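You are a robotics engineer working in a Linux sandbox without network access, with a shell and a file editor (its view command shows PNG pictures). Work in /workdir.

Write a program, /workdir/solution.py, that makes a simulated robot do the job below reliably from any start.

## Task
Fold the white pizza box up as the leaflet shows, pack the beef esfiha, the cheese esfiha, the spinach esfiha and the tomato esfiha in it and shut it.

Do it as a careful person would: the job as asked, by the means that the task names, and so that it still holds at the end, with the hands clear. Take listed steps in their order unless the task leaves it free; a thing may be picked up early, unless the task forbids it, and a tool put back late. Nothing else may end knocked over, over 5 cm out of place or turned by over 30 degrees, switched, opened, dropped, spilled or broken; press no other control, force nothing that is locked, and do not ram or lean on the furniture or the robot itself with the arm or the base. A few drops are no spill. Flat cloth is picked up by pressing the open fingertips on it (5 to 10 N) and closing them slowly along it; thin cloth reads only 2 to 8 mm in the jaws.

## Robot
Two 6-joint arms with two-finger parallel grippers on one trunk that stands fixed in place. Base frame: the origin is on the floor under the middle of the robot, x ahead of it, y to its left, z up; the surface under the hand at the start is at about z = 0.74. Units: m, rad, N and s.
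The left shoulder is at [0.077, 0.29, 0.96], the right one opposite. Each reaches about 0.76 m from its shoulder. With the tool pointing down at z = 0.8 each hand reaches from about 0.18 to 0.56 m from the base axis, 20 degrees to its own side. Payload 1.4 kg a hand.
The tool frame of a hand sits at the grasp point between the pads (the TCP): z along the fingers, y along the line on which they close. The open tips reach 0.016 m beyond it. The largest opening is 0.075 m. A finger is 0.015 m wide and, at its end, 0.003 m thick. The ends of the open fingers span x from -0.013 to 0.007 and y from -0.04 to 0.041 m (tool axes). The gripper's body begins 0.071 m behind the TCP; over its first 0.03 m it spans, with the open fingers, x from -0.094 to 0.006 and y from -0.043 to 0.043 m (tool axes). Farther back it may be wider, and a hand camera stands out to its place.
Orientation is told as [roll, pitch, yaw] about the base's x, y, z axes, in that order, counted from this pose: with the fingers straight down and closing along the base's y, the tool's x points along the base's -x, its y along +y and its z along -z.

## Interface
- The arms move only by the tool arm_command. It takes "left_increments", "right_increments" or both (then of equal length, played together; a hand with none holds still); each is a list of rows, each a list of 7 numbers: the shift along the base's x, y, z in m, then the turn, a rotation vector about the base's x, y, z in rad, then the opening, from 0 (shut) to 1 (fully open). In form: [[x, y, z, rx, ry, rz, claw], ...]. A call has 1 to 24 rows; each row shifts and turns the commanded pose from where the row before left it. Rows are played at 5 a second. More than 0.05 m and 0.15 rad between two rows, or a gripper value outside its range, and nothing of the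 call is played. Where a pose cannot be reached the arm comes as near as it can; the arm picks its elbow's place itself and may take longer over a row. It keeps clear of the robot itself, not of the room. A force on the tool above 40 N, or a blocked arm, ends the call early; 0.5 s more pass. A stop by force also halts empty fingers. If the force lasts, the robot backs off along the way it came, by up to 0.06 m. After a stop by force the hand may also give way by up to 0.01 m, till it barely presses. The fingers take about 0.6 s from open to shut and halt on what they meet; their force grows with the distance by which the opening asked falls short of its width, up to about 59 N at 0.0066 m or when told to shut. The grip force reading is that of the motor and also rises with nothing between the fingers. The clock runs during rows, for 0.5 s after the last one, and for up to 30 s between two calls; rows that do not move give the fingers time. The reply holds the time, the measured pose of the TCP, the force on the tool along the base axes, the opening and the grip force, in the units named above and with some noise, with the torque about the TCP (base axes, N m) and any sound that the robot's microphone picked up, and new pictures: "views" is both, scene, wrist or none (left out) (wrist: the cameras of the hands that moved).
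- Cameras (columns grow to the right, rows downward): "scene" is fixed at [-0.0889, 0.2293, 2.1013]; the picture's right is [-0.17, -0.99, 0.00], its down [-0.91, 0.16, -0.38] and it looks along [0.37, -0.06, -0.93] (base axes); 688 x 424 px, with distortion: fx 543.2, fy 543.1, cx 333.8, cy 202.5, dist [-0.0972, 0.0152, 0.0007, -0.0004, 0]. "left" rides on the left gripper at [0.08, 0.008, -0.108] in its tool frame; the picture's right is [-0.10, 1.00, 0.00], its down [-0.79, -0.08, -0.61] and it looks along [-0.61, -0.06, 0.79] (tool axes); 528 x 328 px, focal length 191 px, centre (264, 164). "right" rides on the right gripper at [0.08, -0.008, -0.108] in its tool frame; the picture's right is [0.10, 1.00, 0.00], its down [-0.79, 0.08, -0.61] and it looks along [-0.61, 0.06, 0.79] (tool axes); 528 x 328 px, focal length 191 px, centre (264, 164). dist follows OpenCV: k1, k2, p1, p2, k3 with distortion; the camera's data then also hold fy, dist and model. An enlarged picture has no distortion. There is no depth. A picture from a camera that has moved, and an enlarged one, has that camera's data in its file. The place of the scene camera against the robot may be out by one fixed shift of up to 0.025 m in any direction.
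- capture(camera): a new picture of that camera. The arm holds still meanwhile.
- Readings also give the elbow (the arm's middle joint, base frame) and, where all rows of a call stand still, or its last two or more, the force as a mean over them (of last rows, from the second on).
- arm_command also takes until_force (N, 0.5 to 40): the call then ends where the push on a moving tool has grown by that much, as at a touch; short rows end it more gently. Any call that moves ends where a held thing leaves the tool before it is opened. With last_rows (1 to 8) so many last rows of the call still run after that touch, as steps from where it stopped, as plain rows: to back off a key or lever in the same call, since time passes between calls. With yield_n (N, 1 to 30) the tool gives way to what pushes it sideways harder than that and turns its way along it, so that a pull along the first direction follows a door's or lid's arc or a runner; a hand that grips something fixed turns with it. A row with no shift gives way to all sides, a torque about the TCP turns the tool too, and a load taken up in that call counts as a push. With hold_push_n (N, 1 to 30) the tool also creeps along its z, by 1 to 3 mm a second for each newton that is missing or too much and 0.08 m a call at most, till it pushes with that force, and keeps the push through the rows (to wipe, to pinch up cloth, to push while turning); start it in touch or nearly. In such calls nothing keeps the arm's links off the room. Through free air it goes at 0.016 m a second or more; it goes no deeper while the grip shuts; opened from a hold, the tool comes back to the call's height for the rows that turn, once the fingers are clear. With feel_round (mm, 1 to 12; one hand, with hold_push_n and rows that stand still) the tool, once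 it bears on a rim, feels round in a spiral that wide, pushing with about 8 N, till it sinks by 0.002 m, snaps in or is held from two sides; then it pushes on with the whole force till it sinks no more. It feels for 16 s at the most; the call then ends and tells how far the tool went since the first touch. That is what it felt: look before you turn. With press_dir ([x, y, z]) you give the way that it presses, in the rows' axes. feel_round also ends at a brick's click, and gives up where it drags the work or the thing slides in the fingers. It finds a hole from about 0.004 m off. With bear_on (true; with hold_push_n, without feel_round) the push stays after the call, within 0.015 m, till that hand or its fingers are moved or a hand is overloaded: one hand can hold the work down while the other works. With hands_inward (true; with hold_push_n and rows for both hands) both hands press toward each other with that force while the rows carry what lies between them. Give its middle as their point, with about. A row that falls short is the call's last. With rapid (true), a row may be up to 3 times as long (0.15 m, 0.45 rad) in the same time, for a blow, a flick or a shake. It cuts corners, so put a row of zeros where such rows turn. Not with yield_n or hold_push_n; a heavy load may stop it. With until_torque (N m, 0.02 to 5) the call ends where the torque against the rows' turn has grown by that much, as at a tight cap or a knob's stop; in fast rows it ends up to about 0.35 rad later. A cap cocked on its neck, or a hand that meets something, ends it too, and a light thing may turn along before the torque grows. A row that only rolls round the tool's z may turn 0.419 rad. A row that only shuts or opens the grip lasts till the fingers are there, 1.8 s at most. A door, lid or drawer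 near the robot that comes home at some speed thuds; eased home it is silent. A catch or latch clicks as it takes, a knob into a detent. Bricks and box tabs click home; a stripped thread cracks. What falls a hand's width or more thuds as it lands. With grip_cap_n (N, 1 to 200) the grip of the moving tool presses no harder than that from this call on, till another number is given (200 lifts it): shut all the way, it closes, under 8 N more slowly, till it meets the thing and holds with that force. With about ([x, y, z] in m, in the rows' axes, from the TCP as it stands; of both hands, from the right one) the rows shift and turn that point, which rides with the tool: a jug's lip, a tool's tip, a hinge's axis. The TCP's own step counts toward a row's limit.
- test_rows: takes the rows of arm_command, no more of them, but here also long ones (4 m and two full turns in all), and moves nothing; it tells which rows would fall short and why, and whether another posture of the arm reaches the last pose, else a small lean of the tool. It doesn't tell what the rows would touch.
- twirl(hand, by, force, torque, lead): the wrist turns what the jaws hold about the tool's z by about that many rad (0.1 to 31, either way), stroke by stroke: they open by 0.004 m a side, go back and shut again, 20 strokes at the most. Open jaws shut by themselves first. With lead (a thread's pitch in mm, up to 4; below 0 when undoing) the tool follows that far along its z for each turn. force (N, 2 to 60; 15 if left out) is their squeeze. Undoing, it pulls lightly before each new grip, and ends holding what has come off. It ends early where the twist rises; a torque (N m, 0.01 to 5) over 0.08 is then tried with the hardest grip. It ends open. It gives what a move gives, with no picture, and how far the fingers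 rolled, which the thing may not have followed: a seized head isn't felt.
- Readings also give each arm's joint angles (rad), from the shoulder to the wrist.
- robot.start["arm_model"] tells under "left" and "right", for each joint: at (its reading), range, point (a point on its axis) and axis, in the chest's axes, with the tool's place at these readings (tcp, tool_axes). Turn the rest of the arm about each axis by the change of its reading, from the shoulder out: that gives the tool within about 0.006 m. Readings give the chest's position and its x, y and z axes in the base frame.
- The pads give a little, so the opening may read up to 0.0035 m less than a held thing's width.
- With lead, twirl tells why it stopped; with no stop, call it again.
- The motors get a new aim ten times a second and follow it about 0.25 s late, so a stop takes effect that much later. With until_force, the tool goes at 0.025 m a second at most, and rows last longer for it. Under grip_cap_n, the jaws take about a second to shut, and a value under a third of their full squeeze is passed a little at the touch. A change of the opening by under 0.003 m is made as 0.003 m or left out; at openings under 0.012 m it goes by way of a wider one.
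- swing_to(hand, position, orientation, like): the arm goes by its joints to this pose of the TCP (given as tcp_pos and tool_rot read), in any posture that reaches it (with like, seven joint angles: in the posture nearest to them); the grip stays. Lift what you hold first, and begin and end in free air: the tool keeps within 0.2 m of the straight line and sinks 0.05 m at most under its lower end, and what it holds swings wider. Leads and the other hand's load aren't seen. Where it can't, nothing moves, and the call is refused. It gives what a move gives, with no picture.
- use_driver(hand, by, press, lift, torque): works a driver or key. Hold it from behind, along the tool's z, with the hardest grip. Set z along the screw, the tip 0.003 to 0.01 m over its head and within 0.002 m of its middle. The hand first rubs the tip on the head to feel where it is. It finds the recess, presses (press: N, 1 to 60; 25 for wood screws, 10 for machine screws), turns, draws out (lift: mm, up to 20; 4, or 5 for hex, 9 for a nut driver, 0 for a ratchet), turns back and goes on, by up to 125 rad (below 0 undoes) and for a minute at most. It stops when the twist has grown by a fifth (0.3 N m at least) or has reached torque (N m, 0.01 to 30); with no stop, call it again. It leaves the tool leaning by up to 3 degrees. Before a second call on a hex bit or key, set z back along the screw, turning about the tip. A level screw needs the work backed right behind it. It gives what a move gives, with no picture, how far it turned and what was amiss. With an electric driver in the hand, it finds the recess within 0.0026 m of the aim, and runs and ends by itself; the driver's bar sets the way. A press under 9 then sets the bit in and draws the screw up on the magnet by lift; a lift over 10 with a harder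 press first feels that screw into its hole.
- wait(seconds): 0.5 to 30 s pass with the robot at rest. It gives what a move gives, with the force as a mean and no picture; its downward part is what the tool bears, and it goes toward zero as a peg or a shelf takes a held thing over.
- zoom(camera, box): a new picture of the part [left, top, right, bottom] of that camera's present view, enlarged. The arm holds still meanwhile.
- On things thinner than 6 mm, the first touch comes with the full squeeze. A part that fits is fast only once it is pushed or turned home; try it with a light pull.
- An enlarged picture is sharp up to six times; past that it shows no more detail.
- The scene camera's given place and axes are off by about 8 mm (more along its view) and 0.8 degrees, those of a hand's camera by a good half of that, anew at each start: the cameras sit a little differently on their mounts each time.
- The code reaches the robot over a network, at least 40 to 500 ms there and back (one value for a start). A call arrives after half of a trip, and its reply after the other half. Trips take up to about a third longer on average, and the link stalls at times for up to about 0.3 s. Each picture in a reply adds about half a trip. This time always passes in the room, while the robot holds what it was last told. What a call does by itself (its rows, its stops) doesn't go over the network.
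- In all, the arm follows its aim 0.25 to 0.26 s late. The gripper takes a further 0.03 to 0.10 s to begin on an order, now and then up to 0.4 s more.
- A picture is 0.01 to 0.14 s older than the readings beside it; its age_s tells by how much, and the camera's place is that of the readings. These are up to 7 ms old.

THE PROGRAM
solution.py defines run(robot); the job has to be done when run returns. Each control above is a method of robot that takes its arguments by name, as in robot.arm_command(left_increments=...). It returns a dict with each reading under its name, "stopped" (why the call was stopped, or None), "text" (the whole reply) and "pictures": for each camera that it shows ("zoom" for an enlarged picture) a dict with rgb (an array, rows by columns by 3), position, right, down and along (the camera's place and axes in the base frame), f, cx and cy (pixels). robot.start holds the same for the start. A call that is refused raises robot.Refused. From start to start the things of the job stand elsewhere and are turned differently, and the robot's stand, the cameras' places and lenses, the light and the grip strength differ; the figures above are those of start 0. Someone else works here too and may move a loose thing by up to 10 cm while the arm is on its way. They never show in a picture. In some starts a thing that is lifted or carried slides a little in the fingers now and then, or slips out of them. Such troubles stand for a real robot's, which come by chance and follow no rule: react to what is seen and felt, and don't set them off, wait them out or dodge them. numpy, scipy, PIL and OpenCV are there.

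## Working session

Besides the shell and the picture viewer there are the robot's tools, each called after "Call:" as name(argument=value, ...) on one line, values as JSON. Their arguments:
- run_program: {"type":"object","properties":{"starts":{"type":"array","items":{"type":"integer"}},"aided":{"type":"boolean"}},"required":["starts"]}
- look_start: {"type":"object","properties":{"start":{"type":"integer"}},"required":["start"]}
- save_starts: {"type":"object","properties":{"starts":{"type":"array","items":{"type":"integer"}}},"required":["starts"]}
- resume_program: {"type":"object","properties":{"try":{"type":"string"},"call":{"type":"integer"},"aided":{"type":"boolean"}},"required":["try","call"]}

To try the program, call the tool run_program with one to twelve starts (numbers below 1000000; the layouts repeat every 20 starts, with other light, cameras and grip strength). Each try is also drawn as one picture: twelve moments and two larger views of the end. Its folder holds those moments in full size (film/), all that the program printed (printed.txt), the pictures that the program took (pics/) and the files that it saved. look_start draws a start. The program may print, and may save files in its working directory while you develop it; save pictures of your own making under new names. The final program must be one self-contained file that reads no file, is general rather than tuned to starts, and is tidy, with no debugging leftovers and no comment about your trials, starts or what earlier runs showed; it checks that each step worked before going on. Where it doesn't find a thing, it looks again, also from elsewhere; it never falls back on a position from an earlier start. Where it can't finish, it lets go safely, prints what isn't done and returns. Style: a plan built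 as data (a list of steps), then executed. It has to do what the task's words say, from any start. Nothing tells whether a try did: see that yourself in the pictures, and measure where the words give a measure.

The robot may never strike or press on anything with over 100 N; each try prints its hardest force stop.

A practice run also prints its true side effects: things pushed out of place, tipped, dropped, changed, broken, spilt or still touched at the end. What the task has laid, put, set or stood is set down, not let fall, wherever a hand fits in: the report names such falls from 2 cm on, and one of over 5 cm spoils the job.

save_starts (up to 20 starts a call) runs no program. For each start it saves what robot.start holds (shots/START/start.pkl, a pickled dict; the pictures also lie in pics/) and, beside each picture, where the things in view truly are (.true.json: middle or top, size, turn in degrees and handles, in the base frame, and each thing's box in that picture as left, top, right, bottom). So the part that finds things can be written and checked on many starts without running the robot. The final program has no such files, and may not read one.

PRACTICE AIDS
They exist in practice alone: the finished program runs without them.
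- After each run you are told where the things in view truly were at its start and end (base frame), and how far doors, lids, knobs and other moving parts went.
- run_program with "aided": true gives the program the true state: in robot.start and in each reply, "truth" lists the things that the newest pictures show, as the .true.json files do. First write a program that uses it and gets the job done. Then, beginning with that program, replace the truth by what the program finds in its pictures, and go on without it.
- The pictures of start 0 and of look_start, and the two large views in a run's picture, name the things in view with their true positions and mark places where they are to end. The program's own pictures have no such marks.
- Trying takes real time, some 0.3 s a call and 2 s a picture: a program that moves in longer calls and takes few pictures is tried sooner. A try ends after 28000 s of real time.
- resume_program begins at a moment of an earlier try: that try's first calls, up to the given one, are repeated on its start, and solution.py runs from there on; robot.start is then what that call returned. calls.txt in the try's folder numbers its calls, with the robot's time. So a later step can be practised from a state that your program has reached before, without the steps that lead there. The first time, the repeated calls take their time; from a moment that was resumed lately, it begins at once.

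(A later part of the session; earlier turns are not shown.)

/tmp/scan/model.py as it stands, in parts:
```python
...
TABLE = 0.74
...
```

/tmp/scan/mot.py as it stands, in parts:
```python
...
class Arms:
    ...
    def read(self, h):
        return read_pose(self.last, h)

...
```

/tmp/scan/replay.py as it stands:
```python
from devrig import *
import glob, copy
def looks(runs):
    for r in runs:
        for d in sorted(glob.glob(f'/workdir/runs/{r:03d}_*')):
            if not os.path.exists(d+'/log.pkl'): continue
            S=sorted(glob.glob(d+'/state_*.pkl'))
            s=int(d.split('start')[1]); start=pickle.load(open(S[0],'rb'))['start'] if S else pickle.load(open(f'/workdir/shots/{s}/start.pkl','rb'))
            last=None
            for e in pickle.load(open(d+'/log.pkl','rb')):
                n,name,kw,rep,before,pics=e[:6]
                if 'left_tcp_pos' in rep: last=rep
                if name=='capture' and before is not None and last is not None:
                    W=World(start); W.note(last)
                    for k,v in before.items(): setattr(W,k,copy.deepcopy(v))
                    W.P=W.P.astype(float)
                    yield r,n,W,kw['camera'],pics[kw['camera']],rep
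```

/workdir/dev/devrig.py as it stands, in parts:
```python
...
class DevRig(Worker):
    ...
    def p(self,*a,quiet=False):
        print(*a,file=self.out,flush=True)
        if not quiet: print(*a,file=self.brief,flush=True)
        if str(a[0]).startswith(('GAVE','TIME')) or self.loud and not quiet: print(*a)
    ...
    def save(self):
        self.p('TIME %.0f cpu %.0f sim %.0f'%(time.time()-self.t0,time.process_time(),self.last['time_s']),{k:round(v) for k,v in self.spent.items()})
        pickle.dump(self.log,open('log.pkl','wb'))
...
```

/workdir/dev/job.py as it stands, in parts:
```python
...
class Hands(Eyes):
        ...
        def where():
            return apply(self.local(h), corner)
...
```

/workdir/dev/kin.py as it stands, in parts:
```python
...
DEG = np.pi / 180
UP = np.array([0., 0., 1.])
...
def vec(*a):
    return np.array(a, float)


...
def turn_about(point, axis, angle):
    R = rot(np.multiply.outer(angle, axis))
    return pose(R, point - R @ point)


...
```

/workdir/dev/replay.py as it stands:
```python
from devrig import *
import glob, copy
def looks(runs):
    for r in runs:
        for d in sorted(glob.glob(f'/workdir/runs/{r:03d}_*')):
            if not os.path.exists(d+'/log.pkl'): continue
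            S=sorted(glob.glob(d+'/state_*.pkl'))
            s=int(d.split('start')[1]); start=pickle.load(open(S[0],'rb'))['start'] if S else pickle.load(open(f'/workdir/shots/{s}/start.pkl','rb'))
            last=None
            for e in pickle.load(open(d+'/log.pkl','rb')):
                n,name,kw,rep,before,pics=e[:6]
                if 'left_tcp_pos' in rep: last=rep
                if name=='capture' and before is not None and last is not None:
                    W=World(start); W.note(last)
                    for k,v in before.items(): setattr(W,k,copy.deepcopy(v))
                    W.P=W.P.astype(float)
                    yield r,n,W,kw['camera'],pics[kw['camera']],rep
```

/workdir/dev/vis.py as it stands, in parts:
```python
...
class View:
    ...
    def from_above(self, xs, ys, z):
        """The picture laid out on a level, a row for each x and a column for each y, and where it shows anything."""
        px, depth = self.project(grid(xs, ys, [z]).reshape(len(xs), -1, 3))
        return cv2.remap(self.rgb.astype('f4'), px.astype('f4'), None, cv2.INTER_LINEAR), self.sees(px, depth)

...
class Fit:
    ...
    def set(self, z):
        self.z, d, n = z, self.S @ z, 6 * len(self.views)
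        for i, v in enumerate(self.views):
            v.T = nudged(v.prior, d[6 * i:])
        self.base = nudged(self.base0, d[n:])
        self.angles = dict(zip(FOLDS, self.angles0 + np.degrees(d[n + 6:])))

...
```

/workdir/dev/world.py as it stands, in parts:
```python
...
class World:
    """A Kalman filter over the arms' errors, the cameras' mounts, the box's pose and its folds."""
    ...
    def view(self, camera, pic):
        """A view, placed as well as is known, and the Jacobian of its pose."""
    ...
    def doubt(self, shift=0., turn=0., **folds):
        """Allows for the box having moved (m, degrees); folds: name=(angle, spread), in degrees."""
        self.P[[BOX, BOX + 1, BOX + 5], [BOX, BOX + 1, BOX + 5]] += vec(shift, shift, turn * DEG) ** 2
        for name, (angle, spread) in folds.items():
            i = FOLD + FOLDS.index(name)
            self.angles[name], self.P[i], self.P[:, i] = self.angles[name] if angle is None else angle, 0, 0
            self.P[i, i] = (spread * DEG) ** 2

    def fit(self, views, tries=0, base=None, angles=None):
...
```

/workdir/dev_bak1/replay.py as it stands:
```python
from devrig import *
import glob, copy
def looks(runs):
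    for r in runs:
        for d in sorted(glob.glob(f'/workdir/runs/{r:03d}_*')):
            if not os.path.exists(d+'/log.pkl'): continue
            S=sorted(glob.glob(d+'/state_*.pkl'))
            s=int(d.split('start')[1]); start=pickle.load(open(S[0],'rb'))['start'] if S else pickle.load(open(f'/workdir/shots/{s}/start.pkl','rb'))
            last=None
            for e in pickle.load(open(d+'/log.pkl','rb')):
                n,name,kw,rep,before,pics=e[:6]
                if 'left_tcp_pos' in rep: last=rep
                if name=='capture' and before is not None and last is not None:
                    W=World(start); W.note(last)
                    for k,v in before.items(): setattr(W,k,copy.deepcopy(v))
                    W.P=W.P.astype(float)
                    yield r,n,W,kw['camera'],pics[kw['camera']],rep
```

View /tmp/a.png

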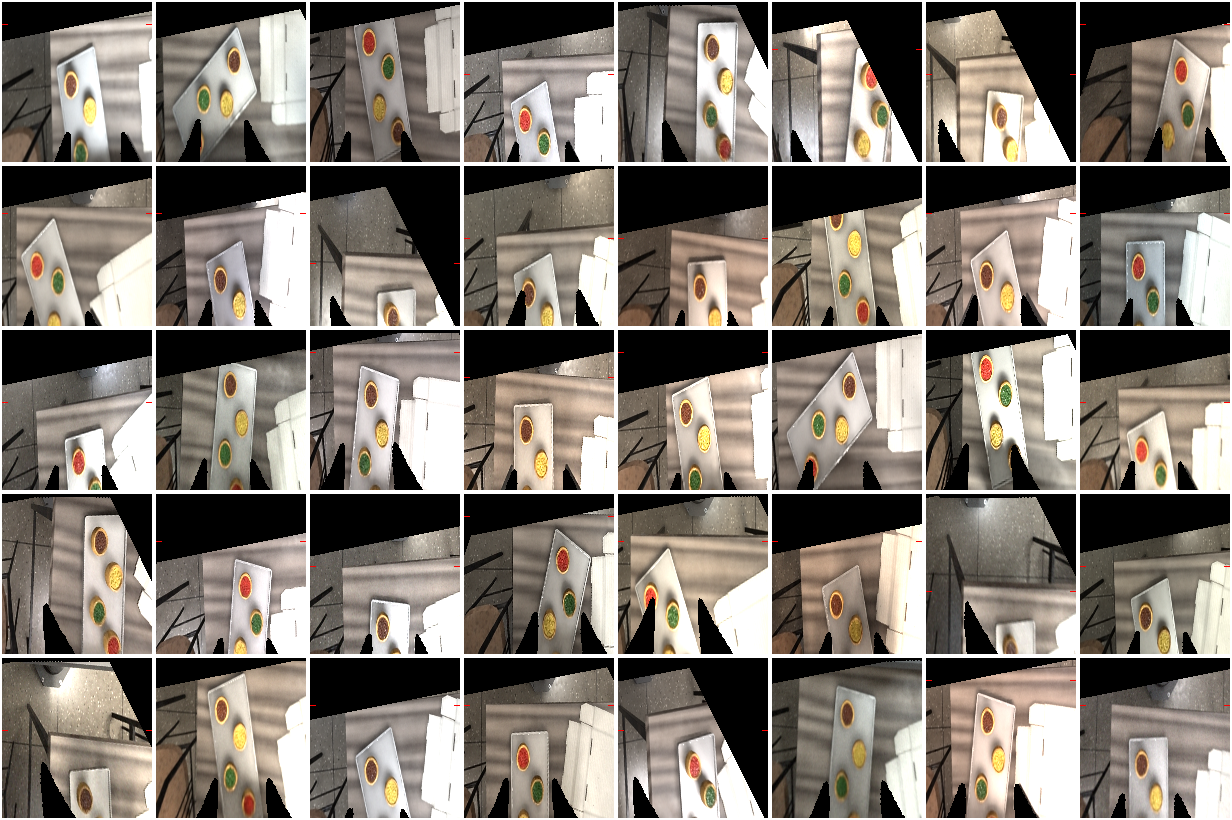

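```bash
cd /workdir/dev; cat > t51.py <<'EOF'
from replay import *
from PIL import Image
import sys
E=[.205,.155,.155,.305,.155,.255,.305,.205,.255,.255,.355,.305,.305,.155,.255,.255,.305,.155,.205,.255]
ims=[]
for d in sorted(glob.glob('/workdir/runs/069_*')):
    s=int(d.split('start')[1]); row=[]
    for r,n,W,cam,pic,rep in looks_in(d):
        if n in (25,29,54):
            v=W.view(cam,pic)
            if n<50: W.doubt(.004,1); f=W.fit([v],1); f.set(f.z)
            xs,ys=np.arange(.1,.9,.003),np.arange(-.4,.65,.004)
            rgb,seen=v.from_above(xs,ys,TABLE); im=np.uint8(np.clip(rgb*seen[...,None]*1.5,0,255))
            for e in (E[s%20],E[s%20]+.39): i=int((e-.1)/.003); im[i,::8]=(255,0,0)
            row.append(im)
    ims.append(np.vstack(row))
Image.fromarray(np.hstack(ims)).save('/tmp/a.png')
EOF
python3 - <<'EOF'
s=open('replay.py').read()
i=s.index('            if not os.path'); body=s[i:].replace('continue','return',1)
body='\n'.join(l[8:] for l in body.split('\n'))
open('replay.py','w').write(s[:i]+"            yield from looks_in(d,r)\ndef looks_in(d,r=0):\n"+body)
EOF
python3 t51.py
```

```text
(no output)
```

View /tmp/a.png

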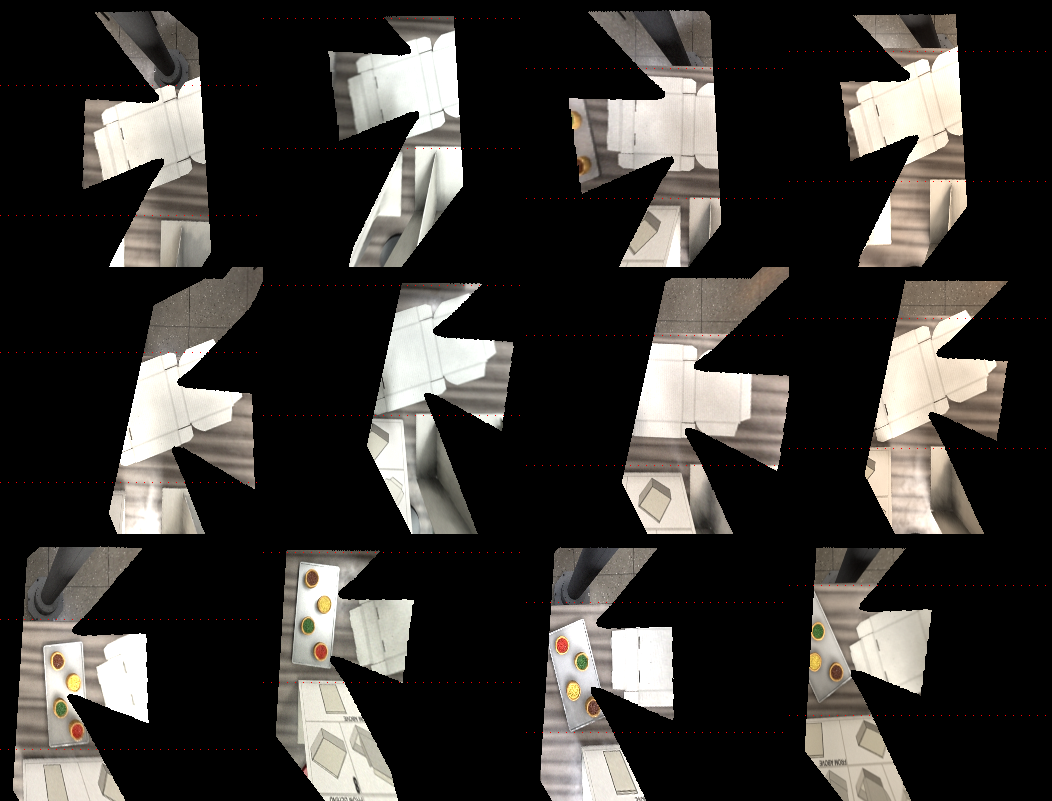

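```bash
cd /workdir/dev; cat > t52.py <<'EOF'
from devrig import *
E=[.205,.155,.155,.305,.155,.255,.305,.205,.255,.255,.355,.305,.305,.155,.255,.255,.305,.155,.205,.255]
def prof(v,turns,ys):
    xs=np.arange(.15,.45,.002); T=v.T; out=[]
    for a in turns:
        v.T=turn_about(vec(.3,ys.mean(),0),UP,a*DEG)@T
        rgb,seen=v.from_above(xs,ys,TABLE); l=np.log(rgb.mean(2)+10); ok=seen[4:]&seen[:-4]
        st=np.where(ok,l[4:]-l[:-4],np.nan); 
        out.append(np.where(ok.mean(1)>.4,np.nan_to_num(np.nanmedian(st,1)),0))
    v.T=T; return xs[2:-2],np.max(out,0)
import warnings; warnings.simplefilter('ignore')
if __name__=='__main__':
  for s in range(40):
    st=pickle.load(open(f'/workdir/shots/{s}/start.pkl','rb')); W=World(st)
    v=W.view('right',st['pictures']['right']); xs,p=prof(v,np.arange(-7,7.1,1),np.arange(-.3,.05,.004))
    i=p.argmax(); far=p[np.abs(xs-xs[i])>.02].max()
    print('%d E%.3f cam%.2f: %+.0f %.2f (%.2f)'%(s,E[s%20],v.T[0,3],(xs[i]-E[s%20])*1000,p[i],far),end='\n' if s%3==2 else ' | ')
EOF
python3 t52.py
```

```text
0 E0.205 cam0.22: -1 0.44 (0.21) | 1 E0.155 cam0.23: +43 0.11 (0.09) | 2 E0.155 cam0.22: +35 0.12 (0.11)
3 E0.305 cam0.26: -33 0.69 (0.21) | 4 E0.155 cam0.19: +47 0.67 (0.19) | 5 E0.255 cam0.25: +75 0.17 (0.12)
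6 E0.305 cam0.22: -39 0.70 (0.64) | 7 E0.205 cam0.24: +31 0.15 (0.13) | 8 E0.255 cam0.25: -9 0.36 (0.14)
9 E0.255 cam0.26: -5 0.63 (0.16) | 10 E0.355 cam0.25: -9 0.85 (0.34) | 11 E0.305 cam0.21: -13 0.73 (0.17)
12 E0.305 cam0.28: -5 0.64 (0.21) | 13 E0.155 cam0.27: +99 0.18 (0.16) | 14 E0.255 cam0.25: -17 0.49 (0.18)
15 E0.255 cam0.25: +1 0.62 (0.15) | 16 E0.305 cam0.26: -3 0.78 (0.19) | 17 E0.155 cam0.25: +63 0.27 (0.12)
18 E0.205 cam0.20: +45 0.48 (0.48) | 19 E0.255 cam0.25: -1 0.54 (0.16) | 20 E0.205 cam0.27: +129 0.19 (0.18)
21 E0.155 cam0.22: +279 0.11 (0.06) | 22 E0.155 cam0.22: +225 0.11 (0.09) | 23 E0.305 cam0.26: -29 0.70 (0.19)
24 E0.155 cam0.19: +49 0.90 (0.20) | 25 E0.255 cam0.28: +41 0.21 (0.14) | 26 E0.305 cam0.27: -7 0.68 (0.44)
27 E0.205 cam0.23: +7 0.26 (0.20) | 28 E0.255 cam0.20: -7 0.67 (0.16) | 29 E0.255 cam0.27: -9 0.24 (0.15)
30 E0.355 cam0.18: -7 0.66 (0.22) | 31 E0.305 cam0.27: -17 0.65 (0.14) | 32 E0.305 cam0.19: -125 0.73 (0.53)
33 E0.155 cam0.21: +27 0.18 (0.15) | 34 E0.255 cam0.28: -7 0.47 (0.21) | 35 E0.255 cam0.23: -1 0.55 (0.15)
36 E0.305 cam0.23: -51 0.88 (0.52) | 37 E0.155 cam0.20: +17 0.32 (0.22) | 38 E0.205 cam0.22: +41 0.49 (0.42)
39 E0.255 cam0.24: +11 0.44 (0.17) | 
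```

```bash
cd /workdir/runs; sed 's/array//g; s/  */ /g' 069_start3/brief.txt | grep -v "pinched" | cut -c1-135
```

```text
29 table 0.139 0.718 
62 food c[10. 10.] t[11. 6.] b[ 8. 10.] s[8. 6.] 
== raise the near side wall 1.2 @62 87s
62 plan ('left', [1.17, 1.66], ([ 0., 0., 5., 15.]), ([ -6.7, -29.4])) 
98 box [480. 137. -0.] [4.3 6. 1.3] bearN=-14(+4) sideN=87(+2) fearN=-14(-1)
== raise the far side wall 20.7 @98 163s
98 plan (0.0, 'left', 'sideN', ([1., 0., 0.])) 
MOVED 105 white pizza [-110. -11. 1.]
110 box [372. 125. -1.] [4.6 4.9 1.7] 
110 plan ('left', [0.4, 22.71], ([-25., 1., 15., -15.]), ([6.2, 4.5])) 
146 box [371. 127. -1.] [2.9 5.1 1.5] bearF=-13(-2) sideF=87(-1) fearF=-13(+0)
== fold in the far back ear 0.0 @146 266s
146 plan ('left', [0.05, 30.0], ([ 1., 0., -10., 164.]), ([ 0.1, -125. ])) 
169 box [365. 125. 3.] [3.4 5.3 1.4] bearF=85(-3) sideF=82(+0)
== fold in the far back ear 0.0 @169 328s
169 plan ('left', [0.05, 30.0], ([ 1., 0., -10., 164.]), ([ 0.1, -125. ])) 
191 box [356. 122. 8.] [4.4 6.5 1.4] sideF=75(+1)
== fold in the near front ear 0.8 @191 383s
191 plan ('right', [1.35, 0.82], ([ 0., 12., 20., 164.]), ([ 0.1, 190. ])) 
215 box [356. 123. 8.] [4.3 7.2 1.7] fearN=90(-6)
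== fold in the near back ear 0.6 @215 444s
215 plan ('left', [0.61, 30.0], ([ 1., 0., 20., 164.]), ([ 0., -125.])) 
238 box [354. 121. 8.] [2.9 5.1 1.6] bearN=90(+0)
== fold in the far front ear 30.0 @238 501s
238 plan (0.0, 'left', 'sideF', ([0., 0., 0.])) 
MOVED 245 white pizza [-5. 75. -1.]
250 box [355. 198. -7.] [1.9 6.9 1.5] sideF=87(-12)
250 plan ('left', [2.54, 30.0], ([ 0., -12., 35., 164.]), ([ 3.9, -179.2])) 
250 BACK OFF no clear way for the hands
258 box [355. 198. -7.] [2. 6.5 1.5] sideF=87(-12)
== fold in the far front ear 2.2 @258 563s
258 plan (0.0, 'left', 'sideN', ([0., 0., 0.])) 
270 box [352. 199. -7.] [2.1 6.4 1.4] sideF=87(-12)
270 plan ('left', [1.27, 30.0], ([ 0., 0., 5., 164.]), ([ 4.2, -179.1])) 
295 box [353. 199. -7.] [2.5 6. 1.5] sideF=76(-1) fearF=89(+0)
== roll the front wall over the ears 0.2 @295 670s
295 plan (0.22301260463255998, ([ 0., 1., 5., 15., 0.]), ([-2.2, 35.4])) 
HEARD 344 heard: click, click
355 box [352. 198. -7.] [1.8 4.6 1.3] sideF=89(+0) top=83(+0) inner=96(+2) front=89(+2)
== fold in the near wing 10.7 @355 756s
355 plan (0.0, 'left', 'sideF', ([0., 0., 0.])) 
MOVED 362 white pizza [ 6. -102. 0.]
367 box [363. 97. -0.] [5.2 5.5 1.8] 
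367 plan ('left', [0.94], ([30., 0., 5., 15.]), ([ -4.3, 238.8])) 
408 box [362. 96. -1.] [3.8 5.7 1.8] wingN=90(+4)
== fold in the far wing 0.5 @408 845s
408 plan ('left', [0.5], ([ 10., 1., 15., -15.]), ([ 4.3, 205.9])) 
430 BACK OFF the edge slipped off the finger
439 box [362. 95. -1.] [4.3 6. 1.6] 
== fold in the far wing 0.5 @439 886s
439 plan ('left', [0.5], ([ 10., 1., 15., -15.]), ([ 4.3, 205.9])) 
477 box [362. 97. -1.] [3.3 5.5 1.4] 
== raise the back wall and the lid 0.7 @477 949s
477 plan (0.722306626821282, ([-40., 0., 10., -15.]), ([ 20.1, -23.6])) 
515 box [362. 98. -1.] [3.3 6.2 1.6] lid=9(-1) wingF=93(+0) back=35(+0)
== fold in the flap 0.4 @515 1017s
515 plan ('left', [0.36, 30.0], ([ 1., 30., 0., 130.]), ([0.1, 0. ])) 
538 box [363. 98. -2.] [3.7 5.9 1.4] back=27(+1) flap=69(-2)
== pack the beef esfiha 0.1 @538 1071s
542 plan (24, 0.09, 0.1) 
545 shift [-1.5 0.1 0. ] 
547 gripped r [ 249.2 -236.6 9.3] F [3. 1. 0.] (51.5, 7.6) flap=69 wingF=93 [3.8 6.1 1.3]
557 box [363. 99. -2.] [3.8 6.9 1.6] 
== pack the cheese esfiha 0.2 @557 1108s
561 plan (0, 0.2, 0.19) 
564 shift [ 2.6 -0.6 0. ] 
566 gripped r [ 207.6 -313. 9.3] F [ 1. -1. 1.] (51.7, 3.8) [3.8 6.7 1.5]
569 BACK OFF a pose is out of reach
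578 box [362. 99. -2.] [3.3 6.9 1.5] 
== pack the cheese esfiha 0.2 @578 1148s
582 plan (0, 0.2, 0.19) 
585 shift [ 2.6 -0.4 0. ] 
587 gripped r [ 209.7 -317.1 8.3] F [-0. 0. -0.] (51.7, 3.1) [3.3 6.7 1.5]
590 BACK OFF a pose is out of reach
599 box [362. 98. -2.] [3.2 6.4 1.5] 
== pack the cheese esfiha 0.2 @599 1186s
603 plan (0, 0.25, 0.19) 
MOVED 604 cheese esfi [22. 55. 0.]
606 shift [23.3 54.1 0. ] 
606 BACK OFF the cheese esfiha is not where it was
614 box [362. 99. -2.] [3.2 6.7 1.5] 
== pack the cheese esfiha 0.2 @614 1211s
619 plan (24, 0.09, 0.42) 
622 shift [-1.3 -0.3 0. ] 
624 gripped r [ 232. -261.4 9.3] F [-1. -0. 1.] (51.3, 8.1) [3.2 6.5 1.5]
634 box [362. 98. -2.] [2.8 6.4 1.5] 
== pack the spinach esfiha 0.2 @634 1250s
638 plan (0, 0.0, 0.25) 
641 shift [-0.7 -0.1 0. ] 
643 gripped r [ 124.1 -281.8 8.2] F [-0. 1. 0.] (52.2, 7.2) [2.7 6. 1.4]
653 box [362. 99. -2.] [3.2 7.2 1.6] 
== pack the tomato esfiha 0.0 @653 1283s
657 plan (0, 0.0, 0.0) 
660 shift [ 0.8 -0.9 0. ] 
662 gripped r [ 79.2 -357.3 7.8] F [-3. 0. -1.] (51.8, 4.2) [3.1 6.9 1.5]
672 box [362. 99. -2.] [3.1 7.1 1.5] 
== shut the lid 0.6 @672 1316s
703 box [363. 99. -2.] [3. 4.2 1.4] lid=93(+1) flap=86(+0) inner=96(+9) back=87(+0)
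== end @703 1371s
TIME 1371 cpu 199 sim 1551 {'arm_command': 998, 'wait': 116, 'capture': 56, 'zoom': 2}
```

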